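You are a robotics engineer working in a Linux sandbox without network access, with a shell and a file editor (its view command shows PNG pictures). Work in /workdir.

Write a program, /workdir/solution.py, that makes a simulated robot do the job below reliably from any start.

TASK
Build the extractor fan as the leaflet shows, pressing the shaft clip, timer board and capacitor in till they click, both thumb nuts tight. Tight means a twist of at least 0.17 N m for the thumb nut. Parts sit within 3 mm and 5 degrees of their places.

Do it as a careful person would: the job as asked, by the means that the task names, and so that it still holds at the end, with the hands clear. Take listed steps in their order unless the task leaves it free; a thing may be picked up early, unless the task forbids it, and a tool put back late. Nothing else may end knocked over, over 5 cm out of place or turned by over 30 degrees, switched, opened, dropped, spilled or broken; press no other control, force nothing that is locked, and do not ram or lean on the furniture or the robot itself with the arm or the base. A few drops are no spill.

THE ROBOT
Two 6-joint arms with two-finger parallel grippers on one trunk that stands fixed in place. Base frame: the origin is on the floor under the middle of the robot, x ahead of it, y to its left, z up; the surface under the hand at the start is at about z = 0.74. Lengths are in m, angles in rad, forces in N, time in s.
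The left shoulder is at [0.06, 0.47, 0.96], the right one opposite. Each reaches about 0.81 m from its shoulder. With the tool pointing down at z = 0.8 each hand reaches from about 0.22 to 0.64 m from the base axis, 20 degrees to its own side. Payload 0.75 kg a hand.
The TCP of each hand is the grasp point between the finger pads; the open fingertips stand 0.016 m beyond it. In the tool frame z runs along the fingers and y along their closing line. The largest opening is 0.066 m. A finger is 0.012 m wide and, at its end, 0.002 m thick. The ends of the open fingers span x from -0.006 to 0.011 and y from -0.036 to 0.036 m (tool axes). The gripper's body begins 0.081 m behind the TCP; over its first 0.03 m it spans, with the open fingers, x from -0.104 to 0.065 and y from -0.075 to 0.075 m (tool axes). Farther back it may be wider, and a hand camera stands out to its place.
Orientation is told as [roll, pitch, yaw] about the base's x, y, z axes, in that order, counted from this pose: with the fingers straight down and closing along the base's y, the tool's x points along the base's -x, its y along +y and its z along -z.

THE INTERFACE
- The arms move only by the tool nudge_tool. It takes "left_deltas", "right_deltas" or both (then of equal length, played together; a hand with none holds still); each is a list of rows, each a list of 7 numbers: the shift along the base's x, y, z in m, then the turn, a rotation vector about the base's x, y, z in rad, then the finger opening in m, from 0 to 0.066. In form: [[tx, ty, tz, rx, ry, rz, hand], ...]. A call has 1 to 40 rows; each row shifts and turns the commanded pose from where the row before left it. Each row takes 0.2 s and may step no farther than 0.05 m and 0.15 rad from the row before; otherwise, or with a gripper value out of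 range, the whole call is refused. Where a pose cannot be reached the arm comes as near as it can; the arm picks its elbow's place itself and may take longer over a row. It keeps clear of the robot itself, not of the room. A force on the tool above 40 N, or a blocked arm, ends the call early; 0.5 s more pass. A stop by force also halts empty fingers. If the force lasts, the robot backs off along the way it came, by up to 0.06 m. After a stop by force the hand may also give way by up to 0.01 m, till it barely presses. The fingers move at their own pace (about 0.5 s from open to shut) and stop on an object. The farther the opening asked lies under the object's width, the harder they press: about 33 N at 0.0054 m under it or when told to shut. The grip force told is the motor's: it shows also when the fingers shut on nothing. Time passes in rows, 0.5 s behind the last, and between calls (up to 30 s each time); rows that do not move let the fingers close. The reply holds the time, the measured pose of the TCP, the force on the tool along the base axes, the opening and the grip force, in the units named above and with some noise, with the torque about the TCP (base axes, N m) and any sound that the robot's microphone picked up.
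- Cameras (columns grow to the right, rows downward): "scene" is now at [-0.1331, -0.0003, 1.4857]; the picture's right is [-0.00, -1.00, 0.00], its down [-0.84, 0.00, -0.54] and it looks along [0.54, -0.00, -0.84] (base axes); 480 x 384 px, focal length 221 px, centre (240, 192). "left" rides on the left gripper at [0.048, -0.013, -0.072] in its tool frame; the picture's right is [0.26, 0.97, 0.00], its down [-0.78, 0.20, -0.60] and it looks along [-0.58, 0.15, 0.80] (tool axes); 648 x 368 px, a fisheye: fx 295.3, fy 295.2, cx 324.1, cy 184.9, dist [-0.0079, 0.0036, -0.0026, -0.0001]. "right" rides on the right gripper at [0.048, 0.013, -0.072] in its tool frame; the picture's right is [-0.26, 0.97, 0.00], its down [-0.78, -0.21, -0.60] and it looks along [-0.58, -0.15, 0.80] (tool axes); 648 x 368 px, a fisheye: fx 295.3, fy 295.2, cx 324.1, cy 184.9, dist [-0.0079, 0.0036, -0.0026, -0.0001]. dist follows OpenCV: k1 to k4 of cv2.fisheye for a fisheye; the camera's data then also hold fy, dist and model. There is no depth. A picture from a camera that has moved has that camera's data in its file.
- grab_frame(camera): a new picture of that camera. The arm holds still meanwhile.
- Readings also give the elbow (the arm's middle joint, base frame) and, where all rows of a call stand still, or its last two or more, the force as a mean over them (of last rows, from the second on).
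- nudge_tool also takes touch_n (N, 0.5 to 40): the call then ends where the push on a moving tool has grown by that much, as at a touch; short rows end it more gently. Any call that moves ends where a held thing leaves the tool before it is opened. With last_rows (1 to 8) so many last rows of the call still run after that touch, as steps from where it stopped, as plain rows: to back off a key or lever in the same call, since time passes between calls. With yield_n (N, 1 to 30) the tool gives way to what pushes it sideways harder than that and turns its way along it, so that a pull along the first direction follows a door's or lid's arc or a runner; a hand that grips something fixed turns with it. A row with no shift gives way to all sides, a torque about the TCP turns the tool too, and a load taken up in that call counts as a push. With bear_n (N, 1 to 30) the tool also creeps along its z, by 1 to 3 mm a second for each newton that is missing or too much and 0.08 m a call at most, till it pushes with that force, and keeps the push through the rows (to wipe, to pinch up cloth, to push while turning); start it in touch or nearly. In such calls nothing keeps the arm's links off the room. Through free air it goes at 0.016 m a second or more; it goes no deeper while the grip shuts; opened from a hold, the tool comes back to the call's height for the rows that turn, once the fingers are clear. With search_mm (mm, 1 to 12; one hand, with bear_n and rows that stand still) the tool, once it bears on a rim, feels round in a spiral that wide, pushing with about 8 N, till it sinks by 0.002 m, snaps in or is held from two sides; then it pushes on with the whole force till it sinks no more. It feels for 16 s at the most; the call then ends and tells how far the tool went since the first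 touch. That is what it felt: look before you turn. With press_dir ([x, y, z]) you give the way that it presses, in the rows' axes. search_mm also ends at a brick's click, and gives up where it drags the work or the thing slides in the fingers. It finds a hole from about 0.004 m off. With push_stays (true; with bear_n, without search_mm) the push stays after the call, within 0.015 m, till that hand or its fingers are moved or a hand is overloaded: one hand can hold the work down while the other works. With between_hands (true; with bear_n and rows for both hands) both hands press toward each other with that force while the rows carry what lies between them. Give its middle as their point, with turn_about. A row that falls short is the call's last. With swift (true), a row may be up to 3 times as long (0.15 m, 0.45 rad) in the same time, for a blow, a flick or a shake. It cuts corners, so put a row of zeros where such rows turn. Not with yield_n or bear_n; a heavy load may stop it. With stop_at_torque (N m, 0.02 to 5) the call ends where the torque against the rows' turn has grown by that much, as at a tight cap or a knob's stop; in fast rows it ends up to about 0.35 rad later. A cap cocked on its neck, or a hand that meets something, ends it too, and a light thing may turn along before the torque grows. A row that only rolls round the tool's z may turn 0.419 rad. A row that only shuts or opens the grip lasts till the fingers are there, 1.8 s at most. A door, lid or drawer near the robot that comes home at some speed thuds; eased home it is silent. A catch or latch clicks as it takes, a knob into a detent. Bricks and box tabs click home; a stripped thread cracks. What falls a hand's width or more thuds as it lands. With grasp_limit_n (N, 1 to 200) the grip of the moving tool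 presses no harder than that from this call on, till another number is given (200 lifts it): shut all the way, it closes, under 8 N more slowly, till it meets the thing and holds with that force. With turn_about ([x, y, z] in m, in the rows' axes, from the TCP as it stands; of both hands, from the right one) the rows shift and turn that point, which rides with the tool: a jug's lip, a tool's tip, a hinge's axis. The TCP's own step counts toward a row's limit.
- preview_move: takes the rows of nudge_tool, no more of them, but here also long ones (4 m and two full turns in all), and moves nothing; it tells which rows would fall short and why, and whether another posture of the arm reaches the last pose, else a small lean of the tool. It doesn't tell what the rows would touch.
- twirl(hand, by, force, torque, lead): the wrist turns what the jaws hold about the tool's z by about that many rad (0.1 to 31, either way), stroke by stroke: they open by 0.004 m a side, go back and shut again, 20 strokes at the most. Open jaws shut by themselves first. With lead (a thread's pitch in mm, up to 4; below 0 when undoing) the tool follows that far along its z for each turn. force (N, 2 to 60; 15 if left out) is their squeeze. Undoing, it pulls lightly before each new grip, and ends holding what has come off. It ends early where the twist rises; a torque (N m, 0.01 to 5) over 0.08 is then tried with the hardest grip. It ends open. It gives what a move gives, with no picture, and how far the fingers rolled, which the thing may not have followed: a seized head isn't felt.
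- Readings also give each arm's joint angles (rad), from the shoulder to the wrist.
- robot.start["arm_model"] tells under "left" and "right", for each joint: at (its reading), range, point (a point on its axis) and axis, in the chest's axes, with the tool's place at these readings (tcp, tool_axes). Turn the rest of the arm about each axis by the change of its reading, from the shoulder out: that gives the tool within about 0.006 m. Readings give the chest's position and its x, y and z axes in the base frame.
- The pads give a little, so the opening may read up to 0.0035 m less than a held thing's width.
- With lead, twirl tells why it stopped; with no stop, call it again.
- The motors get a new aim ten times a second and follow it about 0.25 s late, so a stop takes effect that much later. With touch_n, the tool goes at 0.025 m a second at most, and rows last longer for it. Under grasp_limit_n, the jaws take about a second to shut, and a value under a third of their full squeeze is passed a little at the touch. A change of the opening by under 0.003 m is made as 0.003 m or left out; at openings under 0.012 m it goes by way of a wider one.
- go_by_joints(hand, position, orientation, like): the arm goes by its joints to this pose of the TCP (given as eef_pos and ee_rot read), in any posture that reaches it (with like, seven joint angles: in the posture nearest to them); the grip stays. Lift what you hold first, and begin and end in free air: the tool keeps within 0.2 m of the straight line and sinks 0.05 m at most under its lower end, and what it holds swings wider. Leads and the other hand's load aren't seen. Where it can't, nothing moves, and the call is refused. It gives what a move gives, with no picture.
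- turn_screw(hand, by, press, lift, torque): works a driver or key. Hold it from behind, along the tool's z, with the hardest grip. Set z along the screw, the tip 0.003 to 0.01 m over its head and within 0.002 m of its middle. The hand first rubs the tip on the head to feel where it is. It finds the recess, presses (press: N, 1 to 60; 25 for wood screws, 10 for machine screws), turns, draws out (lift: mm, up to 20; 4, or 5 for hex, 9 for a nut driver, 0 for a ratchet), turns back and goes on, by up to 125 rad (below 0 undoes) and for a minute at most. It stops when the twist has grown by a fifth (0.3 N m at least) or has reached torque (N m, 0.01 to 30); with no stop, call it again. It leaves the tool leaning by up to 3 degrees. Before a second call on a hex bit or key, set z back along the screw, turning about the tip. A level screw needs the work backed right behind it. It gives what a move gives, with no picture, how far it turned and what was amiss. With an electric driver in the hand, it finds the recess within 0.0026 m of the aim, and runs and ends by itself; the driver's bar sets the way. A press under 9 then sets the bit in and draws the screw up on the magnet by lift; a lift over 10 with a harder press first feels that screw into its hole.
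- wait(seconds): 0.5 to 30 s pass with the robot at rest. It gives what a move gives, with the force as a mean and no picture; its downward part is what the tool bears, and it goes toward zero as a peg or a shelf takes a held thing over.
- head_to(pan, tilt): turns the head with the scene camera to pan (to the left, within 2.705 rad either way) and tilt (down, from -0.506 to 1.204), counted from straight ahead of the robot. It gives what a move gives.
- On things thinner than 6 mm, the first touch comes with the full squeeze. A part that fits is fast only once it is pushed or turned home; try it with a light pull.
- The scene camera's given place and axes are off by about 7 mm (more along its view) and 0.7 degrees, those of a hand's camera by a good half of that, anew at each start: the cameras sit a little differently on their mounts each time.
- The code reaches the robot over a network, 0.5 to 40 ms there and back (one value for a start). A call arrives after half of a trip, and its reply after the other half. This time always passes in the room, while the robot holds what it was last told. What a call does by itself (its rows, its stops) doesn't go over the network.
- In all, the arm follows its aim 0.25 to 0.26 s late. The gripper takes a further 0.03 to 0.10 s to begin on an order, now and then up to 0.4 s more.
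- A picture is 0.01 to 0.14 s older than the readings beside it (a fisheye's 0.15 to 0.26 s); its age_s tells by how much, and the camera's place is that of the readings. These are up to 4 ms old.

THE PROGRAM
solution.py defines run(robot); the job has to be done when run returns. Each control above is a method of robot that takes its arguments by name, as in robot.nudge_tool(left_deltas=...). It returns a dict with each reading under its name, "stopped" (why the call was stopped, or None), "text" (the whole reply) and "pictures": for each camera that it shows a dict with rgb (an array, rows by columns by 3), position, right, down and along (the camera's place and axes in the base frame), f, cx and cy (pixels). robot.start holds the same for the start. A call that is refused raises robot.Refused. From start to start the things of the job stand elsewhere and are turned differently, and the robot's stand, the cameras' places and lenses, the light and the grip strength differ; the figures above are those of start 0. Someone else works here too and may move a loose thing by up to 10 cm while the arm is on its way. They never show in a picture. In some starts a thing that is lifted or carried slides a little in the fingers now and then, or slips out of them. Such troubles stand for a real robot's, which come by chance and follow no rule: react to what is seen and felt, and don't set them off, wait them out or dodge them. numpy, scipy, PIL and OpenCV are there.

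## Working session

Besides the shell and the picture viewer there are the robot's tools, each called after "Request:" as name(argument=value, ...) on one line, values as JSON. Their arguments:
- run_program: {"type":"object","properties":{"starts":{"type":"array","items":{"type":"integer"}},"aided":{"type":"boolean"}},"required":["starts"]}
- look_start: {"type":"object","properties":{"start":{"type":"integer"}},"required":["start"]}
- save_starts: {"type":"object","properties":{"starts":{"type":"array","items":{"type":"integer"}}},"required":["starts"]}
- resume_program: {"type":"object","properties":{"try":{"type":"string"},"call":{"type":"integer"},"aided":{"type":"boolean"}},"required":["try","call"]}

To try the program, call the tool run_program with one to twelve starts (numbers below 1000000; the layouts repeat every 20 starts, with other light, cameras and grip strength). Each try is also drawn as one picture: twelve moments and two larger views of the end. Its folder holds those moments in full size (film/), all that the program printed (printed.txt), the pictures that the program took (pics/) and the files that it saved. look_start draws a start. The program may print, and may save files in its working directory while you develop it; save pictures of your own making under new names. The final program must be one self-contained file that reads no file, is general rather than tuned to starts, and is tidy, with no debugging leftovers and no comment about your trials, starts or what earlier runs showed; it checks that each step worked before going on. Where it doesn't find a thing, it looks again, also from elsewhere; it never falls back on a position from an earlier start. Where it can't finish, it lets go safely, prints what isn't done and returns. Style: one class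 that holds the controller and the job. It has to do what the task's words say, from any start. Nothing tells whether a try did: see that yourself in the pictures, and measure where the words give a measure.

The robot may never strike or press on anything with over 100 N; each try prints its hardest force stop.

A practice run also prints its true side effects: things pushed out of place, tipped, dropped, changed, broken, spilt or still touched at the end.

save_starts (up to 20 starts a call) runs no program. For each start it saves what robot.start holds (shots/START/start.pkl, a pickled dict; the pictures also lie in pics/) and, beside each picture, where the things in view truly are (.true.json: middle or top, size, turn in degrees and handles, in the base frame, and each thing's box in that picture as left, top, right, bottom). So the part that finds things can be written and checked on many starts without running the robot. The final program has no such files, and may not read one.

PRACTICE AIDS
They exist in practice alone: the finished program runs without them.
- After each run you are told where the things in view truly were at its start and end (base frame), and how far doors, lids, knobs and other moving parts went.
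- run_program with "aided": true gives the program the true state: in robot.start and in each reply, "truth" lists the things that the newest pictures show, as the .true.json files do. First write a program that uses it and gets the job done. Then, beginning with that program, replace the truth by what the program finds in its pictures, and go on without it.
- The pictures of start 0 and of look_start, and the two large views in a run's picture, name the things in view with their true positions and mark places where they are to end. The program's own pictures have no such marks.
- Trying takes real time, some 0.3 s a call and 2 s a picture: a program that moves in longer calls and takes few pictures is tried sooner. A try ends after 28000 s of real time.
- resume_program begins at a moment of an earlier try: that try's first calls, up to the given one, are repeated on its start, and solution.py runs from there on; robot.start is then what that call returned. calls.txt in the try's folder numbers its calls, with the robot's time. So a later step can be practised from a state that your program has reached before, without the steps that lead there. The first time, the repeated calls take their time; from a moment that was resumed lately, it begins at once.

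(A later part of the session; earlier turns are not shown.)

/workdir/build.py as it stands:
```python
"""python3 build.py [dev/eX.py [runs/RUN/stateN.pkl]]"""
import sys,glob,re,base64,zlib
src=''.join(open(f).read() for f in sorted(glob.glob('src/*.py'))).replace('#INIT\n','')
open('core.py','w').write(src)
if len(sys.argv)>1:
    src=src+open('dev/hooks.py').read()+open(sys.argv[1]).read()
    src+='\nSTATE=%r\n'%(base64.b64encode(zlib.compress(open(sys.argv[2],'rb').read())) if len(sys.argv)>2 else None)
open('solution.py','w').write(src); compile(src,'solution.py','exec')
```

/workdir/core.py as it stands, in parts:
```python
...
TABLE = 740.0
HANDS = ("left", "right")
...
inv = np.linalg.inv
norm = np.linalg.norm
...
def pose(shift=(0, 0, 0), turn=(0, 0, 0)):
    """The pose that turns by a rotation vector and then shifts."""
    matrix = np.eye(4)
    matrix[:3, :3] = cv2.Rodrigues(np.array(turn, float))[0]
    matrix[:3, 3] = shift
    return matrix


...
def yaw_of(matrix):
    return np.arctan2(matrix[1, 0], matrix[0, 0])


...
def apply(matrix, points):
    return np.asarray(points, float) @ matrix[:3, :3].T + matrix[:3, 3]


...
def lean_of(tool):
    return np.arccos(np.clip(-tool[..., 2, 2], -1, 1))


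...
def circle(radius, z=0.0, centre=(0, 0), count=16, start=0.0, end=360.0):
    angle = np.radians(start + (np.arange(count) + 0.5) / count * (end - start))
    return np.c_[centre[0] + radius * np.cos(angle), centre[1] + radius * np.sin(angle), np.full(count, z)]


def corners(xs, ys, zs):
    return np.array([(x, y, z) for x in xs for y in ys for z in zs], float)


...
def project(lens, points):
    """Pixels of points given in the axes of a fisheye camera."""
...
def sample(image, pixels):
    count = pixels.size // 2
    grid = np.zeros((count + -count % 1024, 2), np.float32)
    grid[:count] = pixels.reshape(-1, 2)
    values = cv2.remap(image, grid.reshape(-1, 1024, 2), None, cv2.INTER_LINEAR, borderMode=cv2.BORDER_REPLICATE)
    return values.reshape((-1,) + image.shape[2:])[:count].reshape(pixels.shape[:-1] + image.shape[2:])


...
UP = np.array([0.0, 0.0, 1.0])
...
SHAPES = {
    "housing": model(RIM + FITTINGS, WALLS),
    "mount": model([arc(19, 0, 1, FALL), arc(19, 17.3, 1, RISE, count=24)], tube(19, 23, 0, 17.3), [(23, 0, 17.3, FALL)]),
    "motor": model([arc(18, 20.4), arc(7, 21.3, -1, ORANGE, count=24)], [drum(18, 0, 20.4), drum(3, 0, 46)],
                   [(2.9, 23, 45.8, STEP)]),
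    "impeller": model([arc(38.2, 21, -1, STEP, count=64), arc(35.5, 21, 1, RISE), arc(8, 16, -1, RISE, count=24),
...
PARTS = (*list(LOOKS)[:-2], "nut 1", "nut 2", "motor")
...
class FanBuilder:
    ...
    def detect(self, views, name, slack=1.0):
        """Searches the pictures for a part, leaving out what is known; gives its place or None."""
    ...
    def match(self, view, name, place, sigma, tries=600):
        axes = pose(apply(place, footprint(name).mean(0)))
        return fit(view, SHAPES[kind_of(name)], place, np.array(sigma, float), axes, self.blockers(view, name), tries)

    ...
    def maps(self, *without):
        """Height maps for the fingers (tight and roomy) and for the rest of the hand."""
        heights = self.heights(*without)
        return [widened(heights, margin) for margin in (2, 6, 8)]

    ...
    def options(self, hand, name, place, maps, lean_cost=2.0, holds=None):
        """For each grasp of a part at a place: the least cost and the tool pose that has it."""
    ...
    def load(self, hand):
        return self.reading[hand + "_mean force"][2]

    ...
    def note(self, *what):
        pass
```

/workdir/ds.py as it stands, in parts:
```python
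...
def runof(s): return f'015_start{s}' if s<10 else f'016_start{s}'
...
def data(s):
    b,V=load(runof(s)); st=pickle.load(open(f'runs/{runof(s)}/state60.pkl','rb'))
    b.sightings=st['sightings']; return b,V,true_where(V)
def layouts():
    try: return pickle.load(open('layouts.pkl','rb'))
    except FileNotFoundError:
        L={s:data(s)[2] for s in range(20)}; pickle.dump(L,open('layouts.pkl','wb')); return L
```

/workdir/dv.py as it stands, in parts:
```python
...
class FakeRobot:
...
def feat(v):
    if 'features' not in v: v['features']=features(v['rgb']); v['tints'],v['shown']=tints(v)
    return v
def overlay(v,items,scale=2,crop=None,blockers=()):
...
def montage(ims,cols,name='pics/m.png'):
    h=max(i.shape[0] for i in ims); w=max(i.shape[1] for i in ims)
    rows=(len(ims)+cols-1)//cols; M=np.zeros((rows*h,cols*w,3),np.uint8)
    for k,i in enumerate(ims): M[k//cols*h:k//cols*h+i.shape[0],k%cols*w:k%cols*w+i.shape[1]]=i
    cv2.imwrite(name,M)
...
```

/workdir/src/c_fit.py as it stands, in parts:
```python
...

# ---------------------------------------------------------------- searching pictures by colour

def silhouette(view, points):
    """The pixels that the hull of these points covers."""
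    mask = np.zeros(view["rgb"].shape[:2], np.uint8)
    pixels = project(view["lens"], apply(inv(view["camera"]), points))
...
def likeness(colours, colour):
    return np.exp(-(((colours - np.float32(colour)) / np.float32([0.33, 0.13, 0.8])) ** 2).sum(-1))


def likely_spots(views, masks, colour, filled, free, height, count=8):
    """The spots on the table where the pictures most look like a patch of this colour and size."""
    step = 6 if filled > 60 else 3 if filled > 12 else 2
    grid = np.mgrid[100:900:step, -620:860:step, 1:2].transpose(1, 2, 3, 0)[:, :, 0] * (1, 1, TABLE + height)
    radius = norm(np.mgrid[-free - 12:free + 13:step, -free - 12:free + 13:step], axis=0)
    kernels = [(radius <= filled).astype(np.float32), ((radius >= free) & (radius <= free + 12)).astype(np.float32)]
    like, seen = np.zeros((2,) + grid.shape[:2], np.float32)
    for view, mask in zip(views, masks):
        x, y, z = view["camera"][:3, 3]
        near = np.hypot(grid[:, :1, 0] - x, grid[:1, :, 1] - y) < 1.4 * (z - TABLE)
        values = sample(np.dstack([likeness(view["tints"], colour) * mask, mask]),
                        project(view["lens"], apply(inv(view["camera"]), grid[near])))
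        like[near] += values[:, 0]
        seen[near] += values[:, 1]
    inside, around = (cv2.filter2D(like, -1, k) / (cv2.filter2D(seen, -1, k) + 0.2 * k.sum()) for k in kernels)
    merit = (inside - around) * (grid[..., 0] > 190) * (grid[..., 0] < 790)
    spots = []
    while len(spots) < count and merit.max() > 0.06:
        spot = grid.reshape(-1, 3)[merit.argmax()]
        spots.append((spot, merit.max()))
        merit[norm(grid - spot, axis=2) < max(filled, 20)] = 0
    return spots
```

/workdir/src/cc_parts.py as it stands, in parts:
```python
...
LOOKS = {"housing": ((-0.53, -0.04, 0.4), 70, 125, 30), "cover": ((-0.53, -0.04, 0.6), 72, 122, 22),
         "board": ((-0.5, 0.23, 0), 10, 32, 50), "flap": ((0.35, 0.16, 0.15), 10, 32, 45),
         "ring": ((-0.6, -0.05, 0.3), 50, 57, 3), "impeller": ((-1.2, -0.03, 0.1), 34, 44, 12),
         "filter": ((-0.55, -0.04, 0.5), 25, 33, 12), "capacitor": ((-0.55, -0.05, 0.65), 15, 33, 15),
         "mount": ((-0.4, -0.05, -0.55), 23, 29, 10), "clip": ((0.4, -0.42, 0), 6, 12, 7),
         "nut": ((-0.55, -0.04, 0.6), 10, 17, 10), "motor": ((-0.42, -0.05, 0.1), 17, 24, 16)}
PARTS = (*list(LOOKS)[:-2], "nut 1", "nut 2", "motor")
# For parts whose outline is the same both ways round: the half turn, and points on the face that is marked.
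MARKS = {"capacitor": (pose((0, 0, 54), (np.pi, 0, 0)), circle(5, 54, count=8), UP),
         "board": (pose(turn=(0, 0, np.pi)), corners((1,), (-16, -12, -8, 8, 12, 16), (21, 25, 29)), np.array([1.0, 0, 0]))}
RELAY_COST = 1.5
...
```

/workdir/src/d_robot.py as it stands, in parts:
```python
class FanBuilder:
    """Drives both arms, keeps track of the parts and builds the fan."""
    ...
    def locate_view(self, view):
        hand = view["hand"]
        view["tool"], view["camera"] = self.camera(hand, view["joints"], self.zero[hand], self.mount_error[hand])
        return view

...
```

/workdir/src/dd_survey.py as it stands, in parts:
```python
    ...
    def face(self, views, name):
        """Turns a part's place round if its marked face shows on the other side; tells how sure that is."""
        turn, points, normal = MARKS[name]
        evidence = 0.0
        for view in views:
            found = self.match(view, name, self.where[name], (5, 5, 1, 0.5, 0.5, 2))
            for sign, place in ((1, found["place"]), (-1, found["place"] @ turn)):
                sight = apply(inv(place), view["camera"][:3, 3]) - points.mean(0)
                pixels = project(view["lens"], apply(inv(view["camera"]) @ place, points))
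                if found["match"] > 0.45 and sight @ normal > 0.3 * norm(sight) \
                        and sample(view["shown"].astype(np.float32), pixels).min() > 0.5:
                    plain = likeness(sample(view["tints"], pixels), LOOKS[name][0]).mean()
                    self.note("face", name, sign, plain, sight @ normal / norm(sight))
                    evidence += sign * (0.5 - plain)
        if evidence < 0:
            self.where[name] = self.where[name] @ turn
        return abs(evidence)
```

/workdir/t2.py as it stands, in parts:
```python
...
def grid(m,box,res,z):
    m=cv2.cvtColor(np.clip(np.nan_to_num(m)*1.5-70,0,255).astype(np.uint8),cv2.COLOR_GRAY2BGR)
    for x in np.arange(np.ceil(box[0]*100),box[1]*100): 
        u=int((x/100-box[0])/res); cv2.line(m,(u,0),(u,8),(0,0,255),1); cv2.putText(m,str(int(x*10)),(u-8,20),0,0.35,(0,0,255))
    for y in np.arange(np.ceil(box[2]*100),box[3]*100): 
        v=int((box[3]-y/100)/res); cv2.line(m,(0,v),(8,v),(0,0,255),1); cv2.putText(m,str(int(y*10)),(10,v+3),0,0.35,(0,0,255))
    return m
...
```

```bash
cd /workdir && for f in dev/e1.py dev/e2.py dev/e3.py dev/e4.py dev/e5.py dev/e6.py dev/e7.py dv.py t27.py t28.py; do echo "#### $f"; cat $f; done; ls runs
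```

```text
#### dev/e1.py
def calib(b,h):
    H=b.where['housing']; c=H[:3,3]; az=bearing(h,c); first=True
    for dh,lean,back,z in ((0,0.1,40,170),(0.9,0.0,20,140),(-0.9,0.0,20,140),(0,0.5,110,130),(0.7,0.45,90,150),(-0.7,0.45,90,150),(1.9,0,10,140),(-1.9,0,10,140)):
        for extra in range(0,200,15):
            hd=az+dh; T=tool_at(c+[0,0,z]-back*np.array([np.cos(hd),np.sin(hd),0])-extra*np.array([np.cos(az),np.sin(az),0]),hd,lean)
            if b.posture(h,T) is not None: break
        else: continue
        if extra>60 and abs(dh)>1: continue
        b.swing(h,T); v=b.look(h); n=sum(s['hand']==h for s in b.sightings)
        ok=b.sight_housing(v,(10,10,6,3,3,3) if n<3 else (3,3,3,1,1,1),3000 if n<3 else 600)
        b.log(h,ok,b.zero[h]*1000,b.mount_error[h][:3],b.mount_error[h][3:]*1000,b.where['housing'][:2,3])
def park(b,h): b.swing(h,tool_at((300,450 if h=='left' else -450,950),0))
def experiment(b):
    b.where['housing']=b.true_place('housing'); b.log(b.where['housing'][:2,3])
    park(b,'right'); calib(b,'left'); park(b,'left'); calib(b,'right'); park(b,'right')
    b.log(norm(b.calibrate(),axis=1))
    all={}
    for h in HANDS:
        b.swing(h,tool_at((400,200 if h=='left' else -200,1000),0)); b.look(h)
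        for n in NAMES.values():
            if b.tr(n): all[n]=b.tr(n)[0]
        park(b,h)
    errs=[]
    for n in ('mount','motor','impeller','clip','ring','nut','capacitor','filter','cover','flap','board'):
        if n not in all: continue
        c=all[n][0]; h=min(HANDS,key=lambda h:span(h,c)); az=bearing(h,c)
        top=2*c[2]-TABLE
        for dh,lean,back in ((0,0,0),(0,0.6,35),(0.9,0.5,30),(-0.9,0.5,30),(1.8,0,-10),(-1.8,0,-10)):
            hd=az+dh; p=np.array([c[0],c[1],top+35])-back*np.array([np.cos(hd),np.sin(hd),0])
            if norm(p[:2]-b.where['housing'][:2,3])<200: p[2]=max(p[2],845)
            if norm(p[:2]-all['board'][0][:2])<130: p[2]=max(p[2],840)
            T=tool_at(p,hd,lean); U=raised(T,880-p[2])
            if b.posture(h,T) is None or b.posture(h,U) is None: continue
            b.swing(h,U); b.move(h,T); e0=b.tool(h)[:3,3]-p; n0=b.n; b.settle(h,T); errs.append(np.r_[e0,b.tool(h)[:3,3]-p,b.n-n0])
            b.look(h); b.views[-1]['name']=n; b.move(h,U)
        if n in('nut','board','capacitor','clip','mount','motor'): park(b,h)
    errs=np.array(errs); b.log('rms',np.sqrt((errs**2).mean(0)),'max',np.abs(errs).max(0)); b.log(b.lag['left'].T*1000,b.lag['right'].T*1000)
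#### dev/e2.py
def force_log(b,h,tag):
    q=b.joints(h); qa=b.solve(h,b.aim[h],q)[0]; J=b.forward(h,q)[1]
    w=np.r_[b.reading[h+'_mean force'],np.array(b.reading[h+'_torque'])*1000]
    b.log(tag,'F',w,'tau',J.T@w/1000,'dq',(qa-q-b.lag[h][:,0])*1000,'tool',b.tool(h)[:3,3])
def best_pick(b,n,hands=HANDS):
    m=b.maps(n); o=[(c,h,t) for h in hands for c,t in zip(*b.options(h,n,b.where[n],m,4))]
    c,h,t=min(o,key=lambda x:x[0]); b.log('pick',n,h,c,lean_of(t)); return h,t
def experiment(b):
    aided_start(b); h='left'; calib(b,h)
    for p in((330,330,860),(300,300,900)):
        b.travel(h,tool_at(p,-2.7,0.0)); b.look(h); b.views[-1]['name']='platform'
    b.grip(h,0)
    for p in((480,620),(330,560)):
        T=tool_at((*p,740+16+5),bearing(h,p)); b.travel(h,T); b.settle(h,T); force_log(b,h,'free')
        for k in range(8): T=raised(T,-1); b.move(h,T,learn=False); b.log('z',T[2,3]-756,b.tool(h)[2,3]-756,b.reading[h+'_mean force'])
        T=b.tool(h); last=0
        for f in(2,4,8,12,16,8,0): b.press(h,T,f,3,last); last=f; force_log(b,h,f)
        b.move(h,raised(T,40))
    h,t=best_pick(b,'mount',['left']); b.pick(h,'mount',t)
    for f in(3,10,33): b.log(f,b.grip(h,0,f),b.reading[h+'_finger_force']); b.look(h); b.views[-1]['name']='squash'
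    b.grip(h,0,6); b.move(h,raised(b.tool(h),-30),6); b.release(h); b.opening[h]=OPEN
    h,t=best_pick(b,'housing',['left']); force_log(b,h,'before'); b.pick(h,'housing',t); force_log(b,h,'lifted')
    b.move(h,pose((0,0,-20))@b.tool(h),6); b.move(h,pose((-15,0,0),(0,0,0))@b.tool(h),6)
    T=b.tool(h); b.move(h,pose(T[:3,3],(0,0,0.0))@inv(pose(T[:3,3]))@pose((0,70,0))@T,6); b.check_hold(h,b.look(h)); b.move(h,raised(b.tool(h),-12),4); b.release(h,80); b.look(h)
#### dev/e3.py
def experiment(b):
    aided_start(b); calib(b,'left'); b.park('left'); calib(b,'right')
    for n,f in(('mount',6),('flap',4),('motor',8),('impeller',6),('clip',24),('capacitor',24),('board',24),('ring',3),('filter',5),('cover',4)):
        b.log('=====',n); b.state(f'state{b.n}.pkl')
        try: b.fit_part(n,f); true_rel(b,n)
        except b.Failed as e: b.log('FAILED',e)
#### dev/e4.py
def experiment(b):
    b.log({n:b.where[n][:3,3] for n in b.where})
    n='nut 1'
    hand,_=b.bring(n,lambda:[b.seat(n)],100.0)
    turn=inv(b.seat(n))@b.posed(hand,b.seat(n))
    def target(h=0.): return raised(b.seat(n)@turn@inv(b.held[hand][1]),h)
    b.travel(hand,target(30))
    for k in range(2):
        v=b.look(hand); b.check_hold(hand,v); b.spot(v,'cover',(2,2,1,.3,.3,1))
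        b.log('hold',twist_of(b.held[hand][1]),'cover in housing',twist_of(inv(b.where['housing'])@b.where['cover']))
        b.settle(hand,target(15),0.4,5)
    b.look(hand)
    gap=b.lower(hand,target(0),4,2); b.log('gap',gap); b.look(hand); true_rel(b,n)
    b.state(f'state{b.n}.pkl')
    for k in range(5):
        r=b.call('twirl',hand=hand,by=12,force=15,torque=0.28,lead=1.0); b.resync(hand); b.opening[hand]=b.width(hand)
        b.log(r['text']); b.look(hand); true_rel(b,n); b.log('tool',twist_of(inv(target())@b.tool(hand)))
        if r['stopped']: break
#### dev/e5.py
def experiment(b):
    hand,n='left','nut 1'
    b.log('range',b.chain[hand]['range'])
    hold=b.held[hand][1]; b.where[n]=b.tool(hand)@hold; b.held[hand]=None
    total=0
    def at(spin,dz=0):
        p=b.where[n][:3,3]; T=tool_at((p[0],p[1],p[2]+19+dz),bearing(hand,p)+spin); return T
    def tq(): return b.reading[hand+'_torque']
    for k in range(12):
        b.grip(hand,38)
        h0=wrap(heading_of(b.tool(hand))-bearing(hand,b.where[n][:3,3]))
        b.drive(hand,b.course(hand,[at(s) for s in np.linspace(h0,2.2,2+int(abs(2.2-h0)/0.14))]))
        v=b.look(hand); b.spot(v,n,(2,2,1,.3,.3,1)); true_rel(b,n)
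        b.settle(hand,at(2.2),0.5,3)
        w=b.grip(hand,0,200); b.log('w',w,b.reading[hand+'_finger_force'],tq(),apply(inv(b.tool(hand)),b.where[n][:3,3]))
        b.state(f'state{b.n}.pkl')
        step=4.4 if total<30 else 0.2
        s=2.2
        while s>-2.19:
            ss=np.linspace(s,s-step,2+int(step/0.14))[1:]
            b.drive(hand,b.course(hand,[at(x,(x-2.2)*0.8/6.28) for x in ss]),learn=False); s-=step; total+=step
            b.log('turn',total,wrap(heading_of(b.tool(hand))-heading_of(at(s)))*1000,tq(),b.reading[hand+'_mean force'],b.tool(hand)[:3,3]-b.where[n][:3,3])
            if abs(tq()[2])>0.45: break
            if step<1 and abs(tq()[2])>0.12: step=0.1
        if s>-2.19: break
    b.grip(hand,38); b.look(hand); true_rel(b,n)
    b.move(hand,raised(b.tool(hand),40)); b.look(hand); true_rel(b,n)
#### dev/e6.py
def experiment(b):
    hand,n='left','nut 1'
    p=b.where[n][:3,3].copy()
    H=b.true_place('housing'); b.where['cover']=H@pose((0,0,46)); b.where['housing']=H
    q=apply(H,(-78,-30,72.3)); hd=bearing('right',q)+0.3
    T=tool_at(q,hd,0.6)@pose((-2,0,-16))
    b.opening['right']=0
    b.travel('right',raised(T,15)); b.look('right')
    b.lower('right',raised(T,-4),4,3)
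    b.press('right',b.tool('right'),10); b.log('hold',b.reading['right_mean force'],b.tool('right')[:3,3]-T[:3,3])
    b.state(f'state{b.n}.pkl')
    def at(spin,dz=0): return tool_at((p[0],p[1],p[2]+19+dz),bearing(hand,p)+spin)
    def tq(): return b.reading[hand+'_torque']
    for k in range(2):
        s=2.2; out=[]
        while s>-2.19:
            b.drive(hand,b.course(hand,[at(s-0.1),at(s-0.2)]),learn=False); s-=0.2
            out.append((round(wrap(heading_of(b.tool(hand))-heading_of(at(s)))*1000),tq()[2]))
            if abs(tq()[2])>0.12: 
                b.look(hand); true_rel(b,n); b.log(s,out[-1],b.reading['right_mean force'],b.reading['left_mean force'])
        b.log(out)
        b.grip(hand,38)
        b.drive(hand,b.course(hand,[at(s) for s in np.linspace(-2.2,2.2,32)])); b.settle(hand,at(2.2),0.5,3); b.log(b.grip(hand,0,200))
    b.grip(hand,38); b.look(hand); true_rel(b,n)
    b.move(hand,raised(b.tool(hand),40)); b.move('right',raised(b.tool('right'),40)); b.look(hand); true_rel(b,n)
#### dev/e7.py
def experiment(b):
    take_truth(b)
    for h in HANDS:
        for v in b.survey(h): pass
    for v in b.views: b.truth=v['truth']; take_truth(b)
    b.log(len(b.where),sorted(b.where))
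    for h in HANDS:
        b.study_housing(h,SIDES)
        b.log(h,b.zero[h]*1000,b.mount_error[h][:3],b.mount_error[h][3:]*1000,b.where['housing'][:2,3],norm(b.calibrate(),axis=1))
    b.state(f'state{b.n}.pkl')
#### dv.py
"dev helpers for offline work"
import pickle,sys,json,glob,cv2,numpy as np
from core import *
import core
np.set_printoptions(precision=2,suppress=True,linewidth=200)
class FakeRobot:
    def __init__(s,start): s.start=pickle.load(open(f'shots/{start%20}/start.pkl','rb'))
def load(run):
    d=pickle.load(open(f'runs/{run}/views.pkl','rb'))
    b=FanBuilder(FakeRobot(int(run.split('start')[1])))
    b.chain=d['chain']; b.mount=d['mount']; b.zero=d['zero']; b.mount_error=d['merr']
    for v in d['views']:
        v['rgb']=cv2.imdecode(v['jpg'],1); v['fingers']=fingers(v['width'])
    return b,d['views']
def feat(v):
    if 'features' not in v: v['features']=features(v['rgb']); v['tints'],v['shown']=tints(v)
    return v
def overlay(v,items,scale=2,crop=None,blockers=()):
    im=cv2.resize(v['rgb'][...,::-1],None,fx=scale,fy=scale,interpolation=cv2.INTER_CUBIC)
    allp=[]
    for k,(shape,place) in enumerate(items):
        e=visible_edges(v,shape,place,blockers)
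        p=project(v['lens'],apply(inv(v['camera']),e[:,:3])); allp.append(p)
        for u in (p+0.5)*scale-0.5: cv2.circle(im,(int(u[0]*16),int(u[1]*16)),12,[(0,0,255),(0,255,0),(255,0,255)][k%3],-1,cv2.LINE_AA,4)
    if crop is not None:
        c=np.vstack(allp).mean(0)*scale if crop is not None and len(np.vstack(allp)) else np.array([324,184])*scale
        im=cv2.getRectSubPix(im,(crop[0],crop[1]),(float(c[0]),float(c[1])))
    return im[::-1,::-1]
def montage(ims,cols,name='pics/m.png'):
    h=max(i.shape[0] for i in ims); w=max(i.shape[1] for i in ims)
    rows=(len(ims)+cols-1)//cols; M=np.zeros((rows*h,cols*w,3),np.uint8)
    for k,i in enumerate(ims): M[k//cols*h:k//cols*h+i.shape[0],k%cols*w:k%cols*w+i.shape[1]]=i
    cv2.imwrite(name,M)
def ortho(v,T,z,xr,yr,s=4,grid=10):
    xs=np.arange(xr[0],xr[1],1/s); ys=np.arange(yr[1],yr[0],-1/s); X,Y=np.meshgrid(xs,ys)
    P=apply(inv(v['camera'])@T,np.dstack([X,Y,np.full_like(X,z)]).reshape(-1,3)); u=project(v['lens'],P).reshape(X.shape+(2,)).astype(np.float32)
    im=cv2.remap(v['rgb'][...,::-1].copy(),u,None,cv2.INTER_CUBIC)
    if grid:
        for x in range(int(np.ceil(xr[0]/grid))*grid,int(xr[1]),grid):
            for y in range(int(np.ceil(yr[0]/grid))*grid,int(yr[1]),grid): cv2.circle(im,(int((x-xr[0])*s),int((yr[1]-y)*s)),3 if x==0 or y==0 else 1,(0,0,255),-1)
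    return im
def show(run,ns,scale=0.9,cols=2,crop=None,name='pics/m.png'):
    b,V=load(run); ims=[]
    for v in V:
        if v['n'] in ns:
            im=np.ascontiguousarray(overlay(v,[(SHAPES[kind_of(n)],T) for n,T in v.get('fits',[])],scale,crop if v.get('fits') else None) if v.get('fits') or not crop else cv2.getRectSubPix(overlay(v,[],scale),crop,(324*scale,184*scale)))
            cv2.putText(im,str(v['n']),(3,15),0,.55,(0,255,255),2); ims.append(im)
    montage(ims,cols,name)
if __name__=='__main__':
    a=sys.argv; show(a[1],eval(a[2]),*map(eval,a[3:]))
#### t27.py
from ds import *
ims=[]
for s in (1,3,4,16):
    b,V,W=data(s); b.where=pickle.load(open(f'/tmp/where{s}.pkl','rb')); S=[feat(b.locate_view(v)) for v in V[:12]]
    b.note=lambda *a: print('  ',*a[1:]) if a[0]=='face' or norm(a[2]-W['motor'][:2,3])<30 else None
    print(s,W['motor'][:2,3],b.detect(S,'motor') is not None)
    for n in('motor','capacitor'):
      for v in sorted(S,key=lambda v:norm(v['camera'][:2,3]+(100,0)-W[n][:2,3]))[:3]:
        f=b.match(v,n,W[n],(6,6,1,.5,.5,3)); ims.append(overlay(v,[(SHAPES[n],f['place'])],3,(200,200)))
        if n=='motor': print('     ',round(f['match'],2),np.median(sample(v['tints'],project(v['lens'],apply(inv(v['camera'])@f['place'],np.vstack([circle(r,16) for r in(4,9,14)])))),0))
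montage(ims,6)
#### t28.py
from ds import *
for s in (1,3,4,16):
    b,V,W=data(s); b.where=pickle.load(open(f'/tmp/where{s}.pkl','rb')); S=[feat(b.locate_view(v)) for v in V[:12]]
    b.note=lambda *a: print(a[2].astype(int),'%.2f'%a[3],end=' ')
    print(s,W['motor'][:2,3],b.detect(S,'motor') is not None)
R={1:[],-1:[]}; B={1:[],-1:[]}
for s in range(20):
    b,V,W=data(s); b.where=dict(W)
    for v in V:
        b.locate_view(v)
        for n,D in(('capacitor',R),('board',B)):
          turn,points,normal=MARKS[n]
          if norm(v['camera'][:2,3]-W[n][:2,3])>400: continue
          if len(visible_edges(v,SHAPES[n],W[n],b.blockers(v,n)))<60: continue
          f=b.match(feat(v),n,W[n],(6,6,1,.5,.5,2))
          if f['match']<0.55: continue
          for sign,place in((1,f['place']),(-1,f['place']@turn)):
            sight=apply(inv(place),v['camera'][:3,3])-points.mean(0); px=project(v['lens'],apply(inv(v['camera'])@place,points))
            if sight@normal>0.3*norm(sight) and sample(v['shown'].astype(np.float32),px).min()>0.5:
                t=sample(v['tints'],px); D[sign].append([*np.median(t,0),likeness(t,LOOKS[n][0]).mean()])
for D in(R,B):
  for k in D: print(k,len(D[k]),'\n',np.percentile(D[k],[0,5,50,95,100],axis=0).T if D[k] else '')
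002_start1
003_start18
004_start19
005_start12
005_start16
005_start17
006_start16
007_start1
007_start12
007_start16
007_start19
008_start12
008_start16
008_start19
009_start16
010_start12
010_start16
011_start12
012_start12
013_start12
014_start12
015_start0
015_start1
015_start2
015_start3
015_start4
015_start5
015_start6
015_start7
015_start8
015_start9
016_start10
016_start11
016_start12
016_start13
016_start14
016_start15
016_start16
016_start17
016_start18
016_start19
```

```bash
cd /workdir && ls runs/011_start12 runs/010_start16 | head -40; grep -v "lower\|bear" runs/011_start12/out.txt | cut -c1-200 | head -120
```

```text
runs/010_start16:
calls.txt
film
film.png
out.txt
pics
printed.txt
solution.py
state134.pkl
state180.pkl
state182.pkl
state271.pkl
state318.pkl
state385.pkl
state41.pkl
state84.pkl
views.pkl

runs/011_start12:
calls.txt
film
film.png
out.txt
pics
printed.txt
solution.py
state533.pkl
views.pkl
[478 707s] route cover right 4.5 0.4 [388.11  69.55 786.04] True
[480 712s] spot cover [-2.93 -3.78  0.45] [-0.22  0.11 -0.32] found 242 match 0.78
[482 713s] spot cover [-0.18  0.45 -0.41] [ 0.05  0.02 -0.21] found 230 match 0.77
[487 719s] grip cover 34.2 33.1 [ 0.94  0.23 -0.23  0.    0.    0.  ]
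[489 721s] hold cover [ 0.43  0.37 -0.87] [ 0.15 -0.14 -0.17] found 187 match 0.73
[491 726s] hold cover [ 0.04 -0.03 -0.13] [0.03 0.   0.01] found 191 match 0.75
[491 726s] spot housing [0. 0. 0.] [0. 0. 0.] found 0 match 0.00
[499 734s] hold cover [ 0.    0.02 -0.04] [ 0.02  0.08 -0.02] found 190 match 0.74
[499 734s] spot housing [0. 0. 0.] [0. 0. 0.] found 0 match 0.00
[524 769s] inserted cover -0.16
[528 774s] pressed cover -0.15 
[529 774s] hold cover [ 0.04  0.02 -0.06] [ 0.07  0.7  -0.16] found 187 match 0.78
[533 779s] spot housing [0. 0. 0.] [0. 0. 0.] found 0 match 0.00
[533 779s] spot cover [-0.13 -0.19 -0.11] [-0.32  0.4   0.28] found 228 match 0.79
[533 779s] seated cover [ 0.5  -0.43 45.88] 0.42
[533 779s] {'housing': array([388.17,  69.56, 740.04]), 'flap': array([ 365., -104.,  750.]), 'impeller': array([355., 378., 740.]), 'nut 1': array([408., 234., 740.]), 'nut 2': array([609., 159., 740
[533 779s] route nut 1 left 1.73 0.0 [315.83 132.84 812.45] True
[536 788s] spot nut 1 [ 2.61 -2.61  0.9 ] [-0.02 -0.03  0.  ] found 54 match 0.90
[538 790s] spot nut 1 [0.03 0.11 0.35] [-0.01 -0.    0.  ] found 53 match 0.88
[545 797s] grip nut 1 21.7 32.8 [ 1.47 -0.5   0.98  0.01  0.01 -0.  ]
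[547 799s] hold nut 1 [ 0.25 -0.23  0.49] [-0.    0.74  0.04] found 37 match 0.80
[549 803s] hold nut 1 [-0.03  0.   -0.09] [-0.04  0.21 -0.  ] found 15 match 0.33
[549 803s] spot cover [-0.51  0.73  0.8 ] [ 0.15  0.07 -0.11] found 113 match 0.75
[549 803s] hold [-1.21  0.37 18.47  0.   -3.13  0.01] cover in housing [ 1.36 -0.04 46.68 -0.    0.01 -3.14]
[553 807s] hold nut 1 [ 0.04 -0.04 -0.34] [-0.04 -0.52  0.01] found 16 match 0.36
[553 807s] spot cover [0.06 0.12 0.34] [ 0.13  0.03 -0.08] found 108 match 0.78
[553 807s] hold [-1.26  0.33 18.09  0.   -3.14  0.01] cover in housing [ 1.53 -0.11 47.03  0.   -0.01  3.14]
[565 821s] gap 4.89
[566 821s] Traceback (most recent call last):
  File "solution.py", line 1166, in run
    try: experiment(b)
         ~~~~~~~~~~^^^
  File "solution.py", line 1182, in experiment
                                                                     ^^^^^^^^
NameError: name 'true_rel' is not defined

[566 821s] cpu 4.42
```

View /workdir/start0/pics/000_scene.png

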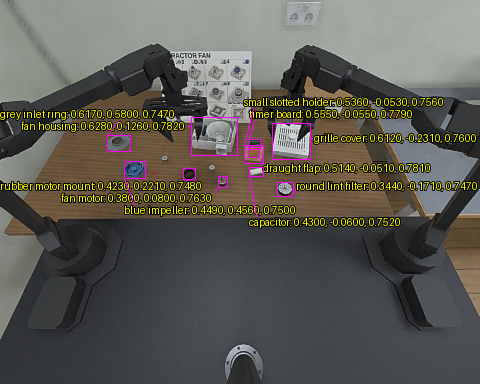

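```bash
cd /workdir && python3 - <<'E'
import re
p='src/c_fit.py'; s=open(p).read()
old=s[s.index("    like, seen = np.zeros((2,)"):s.index("    spots = []")]
new='''    sums = np.zeros(grid.shape[:2] + (3,), np.float32)
    for view, mask in zip(views, masks):
        x, y, z = view["camera"][:3, 3]
        near = np.hypot(grid[:, :1, 0] - x, grid[:1, :, 1] - y) < 1.4 * (z - TABLE)
        layers = np.dstack([likeness(view["tints"], colour) * mask, likeness(view["tints"], WOOD) * mask, mask])
        sums[near] += sample(layers, project(view["lens"], apply(inv(view["camera"]), grid[near])))
    inside, around = (cv2.filter2D(sums, -1, k / k.sum()) for k in kernels)
    inside, around = (share[..., :2] / (share[..., 2:] + 0.2) for share in (inside, around))
    merit = (inside - around)[..., 0] * np.minimum(2 * around[..., 1], 1) * (grid[..., 0] > 190) * (grid[..., 0] < 790)
'''
s=s.replace(old,new)
s=s.replace('''# ---------------------------------------------------------------- searching pictures by colour
''','''# ---------------------------------------------------------------- searching pictures by colour

WOOD = (0, 0, -0.15)

''')
open(p,'w').write(s)
p='src/cc_parts.py'; s=open(p).read()
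s=s.replace('"motor": ((-0.42, -0.05, 0.1), 17, 24, 16)','"motor": ((-0.42, -0.05, 0.3), 17, 24, 16)')
s=s.replace('''# For parts whose outline is the same both ways round: the half turn, and points on the face that is marked.
MARKS = {"capacitor": (pose((0, 0, 54), (np.pi, 0, 0)), circle(5, 54, count=8), UP),
         "board": (pose(turn=(0, 0, np.pi)), corners((1,), (-16, -12, -8, 8, 12, 16), (21, 25, 29)), np.array([1.0, 0, 0]))}''',
'''# For parts whose outline is the same both ways round: the half turn, points on the marked face, its normal, and
# weights and a bias that make a number of its colour: positive for the marked face, negative for the plain one.
MARKS = {"capacitor": (pose((0, 0, 54), (np.pi, 0, 0)), circle(5, 54, count=8), UP, (0, 0, -2), -1.2),
         "board": (pose(turn=(0, 0, np.pi)), corners((1,), (-16, -12, -8, 8, 12, 16), (21, 25, 29)), (1, 0, 0),
                   (0, -5, 0), 1.5)}''')
open(p,'w').write(s)
p='src/dd_survey.py'; s=open(p).read()
s=s.replace("turn, points, normal = MARKS[name]","turn, points, normal, weights, bias = MARKS[name]")
s=s.replace('''                    plain = likeness(sample(view["tints"], pixels), LOOKS[name][0]).mean()
                    self.note("face", name, sign, plain, sight @ normal / norm(sight))
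                    evidence += sign * (0.5 - plain)''','''                    marked = np.clip(np.median(sample(view["tints"], pixels), 0) @ weights + bias, -1, 1)
                    self.note("face", name, sign, marked, sight @ normal / norm(sight))
                    evidence += sign * marked''')
open(p,'w').write(s)
E
python3 build.py && (timeout 560 python3 t26.py "range(0,8)" > /tmp/o1.txt 2>&1 & timeout 560 python3 t26.py "range(8,16)" > /tmp/o2.txt 2>&1; wait; cat /tmp/o1.txt /tmp/o2.txt | cut -c1-420)
```

```text
0 52s ['first [ 2. -3.] -2', [(0.6, [0.79, 0.78]), (0.42, [0.25, 0.16])], '1111111111111111111000011100 21 6.1 [4. 1.] 26s', ('board', 1.0, [(-1, 1.0)]), ('capacitor', 3.8, [(1, -1.0), (1, -1.0), (-1, 1.0), (-1, 0.8)])]
1 63s ['first [ -6. -11.] -2', [(0.6, [0.79, 0.91]), (0.53, [0.27])], '1111111111111111110111110000 23 6.7 [-2. -1.] 29s', ('board', 1.0, [(1, 1.0)]), ('capacitor', 2.4, [(-1, -1.0), (-1, -1.0), (1, 0.4)])]
2 69s ['first [ 8. 12.] 1', [(0.66, [0.81]), (0.52, [0.13, 0.13])], '1111111111111111111110011000 23 4.0 [ 3. -3.] 36s', ('board', 2.0, [(-1, 1.0), (-1, 1.0)]), ('capacitor', 2.9, [(1, -1.0), (1, -1.0), (-1, 0.9)])]
3 61s ['first [  0. -22.] -3', [(0.58, [0.81, 0.81]), (0.4, [0.3, 0.43])], '1111111111111111111100111100 24 6.2 [ 0. -0.] 31s', ('board', 2.0, [(1, 1.0), (1, 1.0)]), ('capacitor', 2.6, [(1, 0.9), (1, 0.7), (-1, -1.0)])]
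4 56s ['first [  3. -28.] -3', [(0.64, [0.79, 0.81]), (0.47, [0.11, 0.03])], '1111111111111111110110010000 21 4.6 [-3.  4.] 24s', ('board', 1.0, [(-1, 1.0)]), ('capacitor', 1.7, [(1, 1.0), (1, 0.7)])]
5 65s ['first [-13.  10.] 3', [(0.63, [0.17, 0.05]), (0.62, [0.87, 0.83])], '1111111111111111111110010000 22 4.4 [ 3. -2.] 31s', ('board', 1.0, [(-1, 1.0)]), ('capacitor', 1.1, [(1, -1.0), (-1, 0.1)])]
6 60s ['first [ 10. -11.] -0', [(0.68, [0.81, 0.86]), (0.44, [0.6])], '1111111111111111111100111100 23 4.6 [-4. -2.] 30s', ('board', 1.0, [(-1, 1.0)]), ('capacitor', 0.6, [(1, 0.6)])]
7 49s ['first [-12.  -5.] -0', [(0.76, [0.75, 0.76]), (0.71, [0.35])], '1111111111111111111100011000 22 5.1 [3. 0.] 27s', ('board', 1.0, [(-1, 1.0)]), ('capacitor', 0.8, [(1, 0.8)])]
8 60s ['first [ 4. 30.] -1', [(0.58, [0.81, 0.77]), (0.43, [0.81])], '1111111111111111110111110000 22 6.5 [10. -5.] 30s', ('board', 0.0, []), ('capacitor', 3.3, [(1, 0.6), (1, 0.8), (-1, -1.0), (-1, -1.0)])]
9 63s ['first [ -5. -28.] -2', [(0.63, [0.81]), (0.4, [0.15, 0.04])], '1111111111111111111100111100 24 4.6 [0. 6.] 27s', ('board', 3.0, [(1, 1.0), (1, 1.0), (1, 1.0)]), ('capacitor', 0.0, [])]
10 55s ['first [-12.  14.] 1', [(0.6, [0.81, 0.82]), (0.52, [0.53])], '1111111111111111111000011000 21 4.7 [ 5. -1.] 29s', ('board', 0.0, []), 'board e18 a177', ('capacitor', 1.0, [(-1, -1.0)])]
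11 67s ['first [ -0. -27.] 1', [(0.59, [0.33]), (0.58, [0.78, 0.82])], '1111111111111111111110010000 21 7.0 [-9. 10.] 28s', ('board', 1.0, [(-1, 1.0)]), ('capacitor', 1.4, [(1, -1.0), (-1, 0.4)]), 'nut 1 e18 a0', 'motor MISSING']
12 70s ['first [-4. -3.] -3', [(0.63, [0.8]), (0.58, [0.58])], '1111111111111111110101110100 23 3.0 [ 1. -3.] 31s', ('board', 1.0, [(-1, 1.0)]), ('capacitor', 0.7, [(-1, 0.7)])]
13 64s ['first [ 3. -4.] -3', [(0.63, [0.84]), (0.46, [0.3, 0.18])], '1111111111111111111110111000 24 4.5 [ 4. -4.] 31s', ('board', 1.0, [(1, 1.0)]), ('capacitor', 0.0, [])]
14 59s ['first [-11.  12.] -3', [(0.66, [0.4]), (0.63, [0.8, 0.79])], '1111111111111111010111000000 20 4.2 [ 8. -5.] 28s', ('board', 2.0, [(-1, 1.0), (-1, 1.0)]), ('capacitor', 2.2, [(1, 0.2), (-1, -1.0), (-1, -1.0)])]
15 54s ['first [-14.   3.] -2', [(0.62, [0.79, 0.75]), (0.49, [0.23, 0.23])], '1111111111111111111110010000 22 5.7 [ 7. -5.] 25s', ('board', 0.0, []), 'board e17 a179', ('capacitor', 2.0, [(-1, -1.0), (-1, -1.0)])]
```

```bash
cd /workdir && cat > t29.py <<'E'
from ds import *
ims=[]
s=11
b,V,W=data(s); b.where=pickle.load(open(f'/tmp/where{s}.pkl','rb')); S=[feat(b.locate_view(v)) for v in V[:12]]
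b.note=lambda *a: print('  ',*a[1:])
print({n:(W[n][:2,3].round(),b.where[n][:2,3].round() if n in b.where else None) for n in W})
print(s,W['motor'][:2,3],b.detect(S,'motor') is not None)
for v in sorted(S,key=lambda v:norm(v['camera'][:2,3]+(100,0)-W['motor'][:2,3]))[:4]:
    f=b.match(v,'motor',W['motor'],(8,8,1,.5,.5,3)); ims.append(overlay(v,[(SHAPES['motor'],f['place'])],2,(300,300))); print(f['match'])
montage(ims,4)
E
python3 t29.py; timeout 400 python3 t26.py "range(16,20)" | cut -c1-420
```

```text
{'housing': (array([520., 210.]), array([511., 220.])), 'flap': (array([ 413., -159.]), array([ 405., -171.])), 'mount': (array([284., -43.]), array([277., -38.])), 'motor': (array([335., 144.]), None), 'impeller': (array([320., 239.]), array([311., 245.])), 'ring': (array([303., 423.]), array([291., 429.])), 'filter': (array([ 331., -239.]), array([ 325., -232.])), 'cover': (array([ 602., -212.]), array([ 598., -204.])), 'clip': (array([490.,  34.]), array([485.,  42.])), 'board': (array([ 459., -164.]), array([ 453., -156.])), 'capacitor': (array([637.,  -0.]), array([633.,  13.])), 'nut 1': (array([521., 362.]), array([535., 498.])), 'nut 2': (array([549., 487.]), array([510., 372.])), 'holder': (array([ 435., -161.]), None)}
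   motor [ 757. -233.] 0.43705776 [0.22, 0.16]
   motor [736. -50.] 0.37245825 [0.15]
   motor [ 763. -572.] 0.36650458 [0.21, 0.23]
   motor [730. -29.] 0.3306337 [0.16, 0.13]
   motor [523. 775.] 0.32059062 [0.08, 0.06]
   motor [493. 775.] 0.318458 [0.08, 0.0]
   motor [736. -74.] 0.314402 [0.17]
   motor [ 775. -443.] 0.3112501 [0.23, 0.25]
11 [335. 144.] False
0.8327081974637399
0.0
0.6742475291841801
0.0
16 57s ['first [-11. -14.] -1', [(0.6, [0.83]), (0.55, [0.27])], '1111111111111111110101110000 22 5.6 [-3. -2.] 27s', ('board', 1.0, [(1, 1.0)]), ('capacitor', 0.2, [(-1, -0.2)]), 'motor MISSING']
17 60s ['first [-13. -10.] -1', [(0.64, [0.91, 0.8]), (0.61, [0.44])], '1111111111111111110100110100 22 4.8 [3. 0.] 29s', ('board', 1.0, [(-1, 1.0)]), ('capacitor', 1.2, [(-1, -1.0), (1, 0.2)])]
18 59s ['first [  2. -16.] -4', [(0.65, [0.84, 0.88]), (0.54, [0.16, 0.12])], '1111111111111111111110010100 23 6.0 [4. 4.] 29s', ('board', 1.0, [(-1, 1.0)]), ('capacitor', 1.0, [(1, -1.0)])]
19 54s ['first [ 1. -7.] -2', [(0.67, [0.56]), (0.63, [0.84])], '1111111111111111110111110000 23 5.5 [1. 2.] 28s', ('board', 2.0, [(-1, 1.0), (-1, 1.0)]), ('capacitor', 0.1, [(1, 0.1)])]
```

View /workdir/pics/m.png

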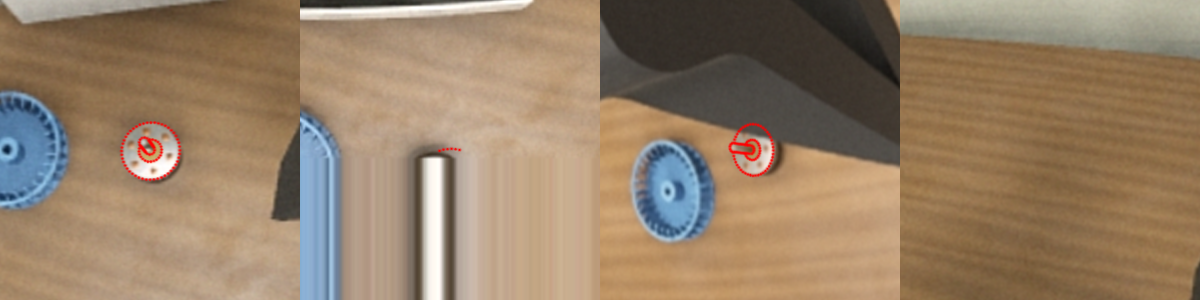

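```bash
cd /workdir && sed -i 's/def likely_spots(views, masks, colour, filled, free, height, count=8)/def likely_spots(views, masks, colour, filled, free, height, count=30)/; s/np.minimum(2 \* around\[..., 1\], 1) \*/np.minimum(1.5 * around[..., 1], 1) ** 2 */' src/c_fit.py && python3 build.py && cat > t30.py <<'E'
from ds import *
L=layouts()
for s in range(20):
    b=FanBuilder(FakeRobot(s)); b.where=dict(L[s]); out=[]
    for n in ('housing','flap','board','cover','capacitor'):
        m=b.maps(n); o=[]
        for h in HANDS:
            c,t=b.options(h,n,b.where[n],m); o.append('%s%4.1f/%.1f'%(h[0],c.min(),lean_of(t[c.argmin()])) if np.isfinite(c.min()) else h[0]+'   -    ')
        p=b.where[n]; out.append('%s(%3.0f,%4.0f,%4.0f) %s'%(n[:2],p[0,3],p[1,3],np.degrees(yaw_of(p)),' '.join(o)))
    print('%2d'%s,' | '.join(out))
    bad=[n for n in PARTS if n in b.where and not any(np.isfinite(b.options(h,n,b.where[n],b.maps(n))[0].min()) for h in HANDS)]
    if bad: print('    UNREACHABLE',bad)
E
python3 t30.py
cat > t31.py <<'E'
from ds import *
for s in range(20):
    d=pickle.load(open(f'runs/{runof(s)}/views.pkl','rb')); last={}
    for v in d['views']:
        for t in v['truth']:
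            if t['name']=='thumb nut': continue
            c=np.array(t['centre'])
            if t['name'] in last and norm(c-last[t['name']])>0.004: print(s,v['n'],t['name'],last[t['name']],c,v['tool'][:3,3])
            last[t['name']]=c
E
python3 t31.py
```

```text
 0 ho(639, 124,  81) l 0.7/0.6 r   -     | fl(514, -51, -96) l   -     r 0.4/0.4 | bo(560, -56, 174) l   -     r 0.9/0.6 | co(612,-231, -12) l   -     r 0.1/0.2 | ca(423, -34, -75) l 0.5/0.3 r 0.0/0.0
 1 ho(400, 131,-175) l 0.0/0.0 r 0.8/0.6 | fl(393,-190, -95) l   -     r 0.0/0.0 | bo(440,-194, 175) l   -     r 0.0/0.0 | co(719,-295,   7) l   -     r 0.7/0.6 | ca(429,   2, -59) l 0.7/0.3 r 0.4/0.3
 2 ho(570,  80, 173) l 0.4/0.4 r   -     | fl(328, -82, -80) l 0.2/0.2 r 0.0/0.0 | bo(374, -74,-170) l 0.3/0.4 r 0.0/0.0 | co(608,-149,  92) l   -     r 0.3/0.4 | ca(453,-112, -53) l   -     r 0.1/0.0
 3 ho(544,   8,   1) l 1.1/0.6 r   -     | fl(443,-133,-110) l   -     r 0.0/0.0 | bo(488,-149, 160) l   -     r 0.0/0.0 | co(558,-356, -76) l   -     r 0.0/0.0 | ca(305,-344,  75) l   -     r 0.1/0.0
 4 ho(457, 137, -99) l 0.0/0.0 r   -     | fl(444, -92, -80) l 0.9/0.6 r 0.0/0.0 | bo(490, -84,-170) l   -     r 0.1/0.2 | co(636,-203,  81) l   -     r 0.3/0.4 | ca(645, -29,-155) l   -     r   -    
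    UNREACHABLE ['capacitor', 'clip']
 5 ho(503, 130, -83) l 0.0/0.0 r   -     | fl(402, -97,-110) l   -     r 0.0/0.0 | bo(446,-114, 160) l   -     r 0.0/0.0 | co(621, -87,  95) l   -     r 0.7/0.6 | ca(458,-286,-131) l   -     r 0.0/0.0
 6 ho(569,  51, 171) l 0.7/0.4 r   -     | fl(361,-107, -80) l 0.5/0.4 r 0.0/0.0 | bo(407, -98,-170) l 0.8/0.6 r 0.0/0.0 | co(678,-242, -91) l   -     r 0.5/0.4 | ca(440,-290, 170) l   -     r 0.0/0.0
 7 ho(599, 193,-110) l 0.1/0.2 r   -     | fl(462, -90, -70) l 0.9/0.6 r 0.0/0.0 | bo(506, -74,-160) l 1.6/0.6 r 0.4/0.2 | co(696, -97, -63) l   -     r   -     | ca(566,-214, 179) l   -     r 0.0/0.0
    UNREACHABLE ['cover']
 8 ho(401, 264,-180) l 0.0/0.0 r   -     | fl(321,   3, -76) l 0.0/0.0 r 0.0/0.0 | bo(366,  14,-166) l 0.0/0.0 r 0.1/0.0 | co(608,-191, -80) l   -     r 0.2/0.2 | ca(476,-125, 126) l 1.3/0.6 r 0.1/0.0
 9 ho(538,  61, -93) l 0.3/0.4 r   -     | fl(492,-111, -97) l   -     r 0.0/0.0 | bo(538,-117, 173) l   -     r 0.1/0.2 | co(701,-212, 156) l   -     r 0.8/0.6 | ca(544,-353, 149) l   -     r 0.0/0.0
10 ho(604, 174,  72) l 0.1/0.2 r   -     | fl(379, -13, -92) l 0.1/0.2 r 0.0/0.0 | bo(426, -14, 178) l 0.2/0.2 r 0.1/0.2 | co(635,-125,  80) l   -     r 0.8/0.6 | ca(489,  13,  12) l   -     r   -    
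    UNREACHABLE ['capacitor']
11 ho(520, 210,  15) l 0.0/0.0 r   -     | fl(413,-159, -96) l   -     r 0.0/0.0 | bo(459,-164, 174) l   -     r 0.0/0.0 | co(602,-212, -95) l   -     r 0.1/0.2 | ca(637,  -0, -82) l   -     r   -    
    UNREACHABLE ['capacitor']
12 ho(385,  77, 102) l 0.0/0.0 r 0.7/0.4 | fl(365,-104, -87) l 0.6/0.4 r 0.0/0.0 | bo(411,-102,-177) l 0.8/0.6 r 0.0/0.0 | co(510,-273, -75) l   -     r 0.0/0.0 | ca(573, -86, -94) l   -     r 0.5/0.3
13 ho(592,  85,  -7) l   -     r   -     | fl(344,-101, -82) l 0.3/0.4 r 0.0/0.0 | bo(390, -94,-172) l 0.5/0.4 r 0.0/0.0 | co(615,-214,  94) l   -     r 0.1/0.2 | ca(311,  70,  26) l 0.1/0.0 r 0.3/0.3
    UNREACHABLE ['housing']
14 ho(418, 330,   2) l 0.0/0.0 r   -     | fl(550, 105, -64) l 0.3/0.2 r   -     | bo(592, 126,-154) l 0.4/0.4 r   -     | co(565, -57, -11) l 1.7/0.8 r 0.4/0.4 | ca(423,  61,  54) l 0.1/0.0 r 0.9/0.6
15 ho(500, 198, -90) l 0.0/0.0 r   -     | fl(391, -32, -73) l 0.1/0.2 r 0.0/0.0 | bo(436, -18,-163) l 0.3/0.2 r 0.1/0.2 | co(598,-140,  -3) l   -     r 0.3/0.4 | ca(560,   6,  -0) l   -     r   -    
    UNREACHABLE ['capacitor']
16 ho(365, 134,  88) l 0.0/0.0 r   -     | fl(433, -56,-101) l 0.9/0.6 r 0.0/0.0 | bo(479, -65, 169) l   -     r 0.1/0.2 | co(609,-123,  88) l   -     r 0.3/0.4 | ca(476, 106, -10) l 0.2/0.0 r   -    
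17 ho(392,  39,-178) l 0.0/0.0 r 0.1/0.2 | fl(436,-190, -90) l   -     r 0.0/0.0 | bo(484,-190,-180) l   -     r 0.0/0.0 | co(627,-229, 112) l   -     r 0.2/0.2 | ca(350,-272, -39) l   -     r 0.0/0.0
18 ho(516, 113, -90) l 0.1/0.2 r   -     | fl(361,-102, -65) l 0.3/0.4 r 0.0/0.0 | bo(403, -82,-155) l 0.3/0.4 r 0.0/0.0 | co(605,-231,-177) l   -     r 0.1/0.2 | ca(575, -47,  15) l   -     r   -    
    UNREACHABLE ['capacitor', 'nut 1']
19 ho(360, 162, -90) l 0.0/0.0 r   -     | fl(444,  -8,-112) l 0.6/0.4 r 0.1/0.2 | bo(488, -26, 158) l   -     r 0.3/0.2 | co(696,-102, -84) l   -     r   -     | ca(368,-100,-161) l   -     r 0.0/0.0
    UNREACHABLE ['cover']
14 24 brush battery [ 0.49 -0.86  0.77] [ 0.49 -0.9   0.77] [ 437.2 -558.6 1042.2]
14 41 brush battery [ 0.49 -0.9   0.77] [ 0.49 -0.86  0.77] [420.71 346.14 906.51]
```

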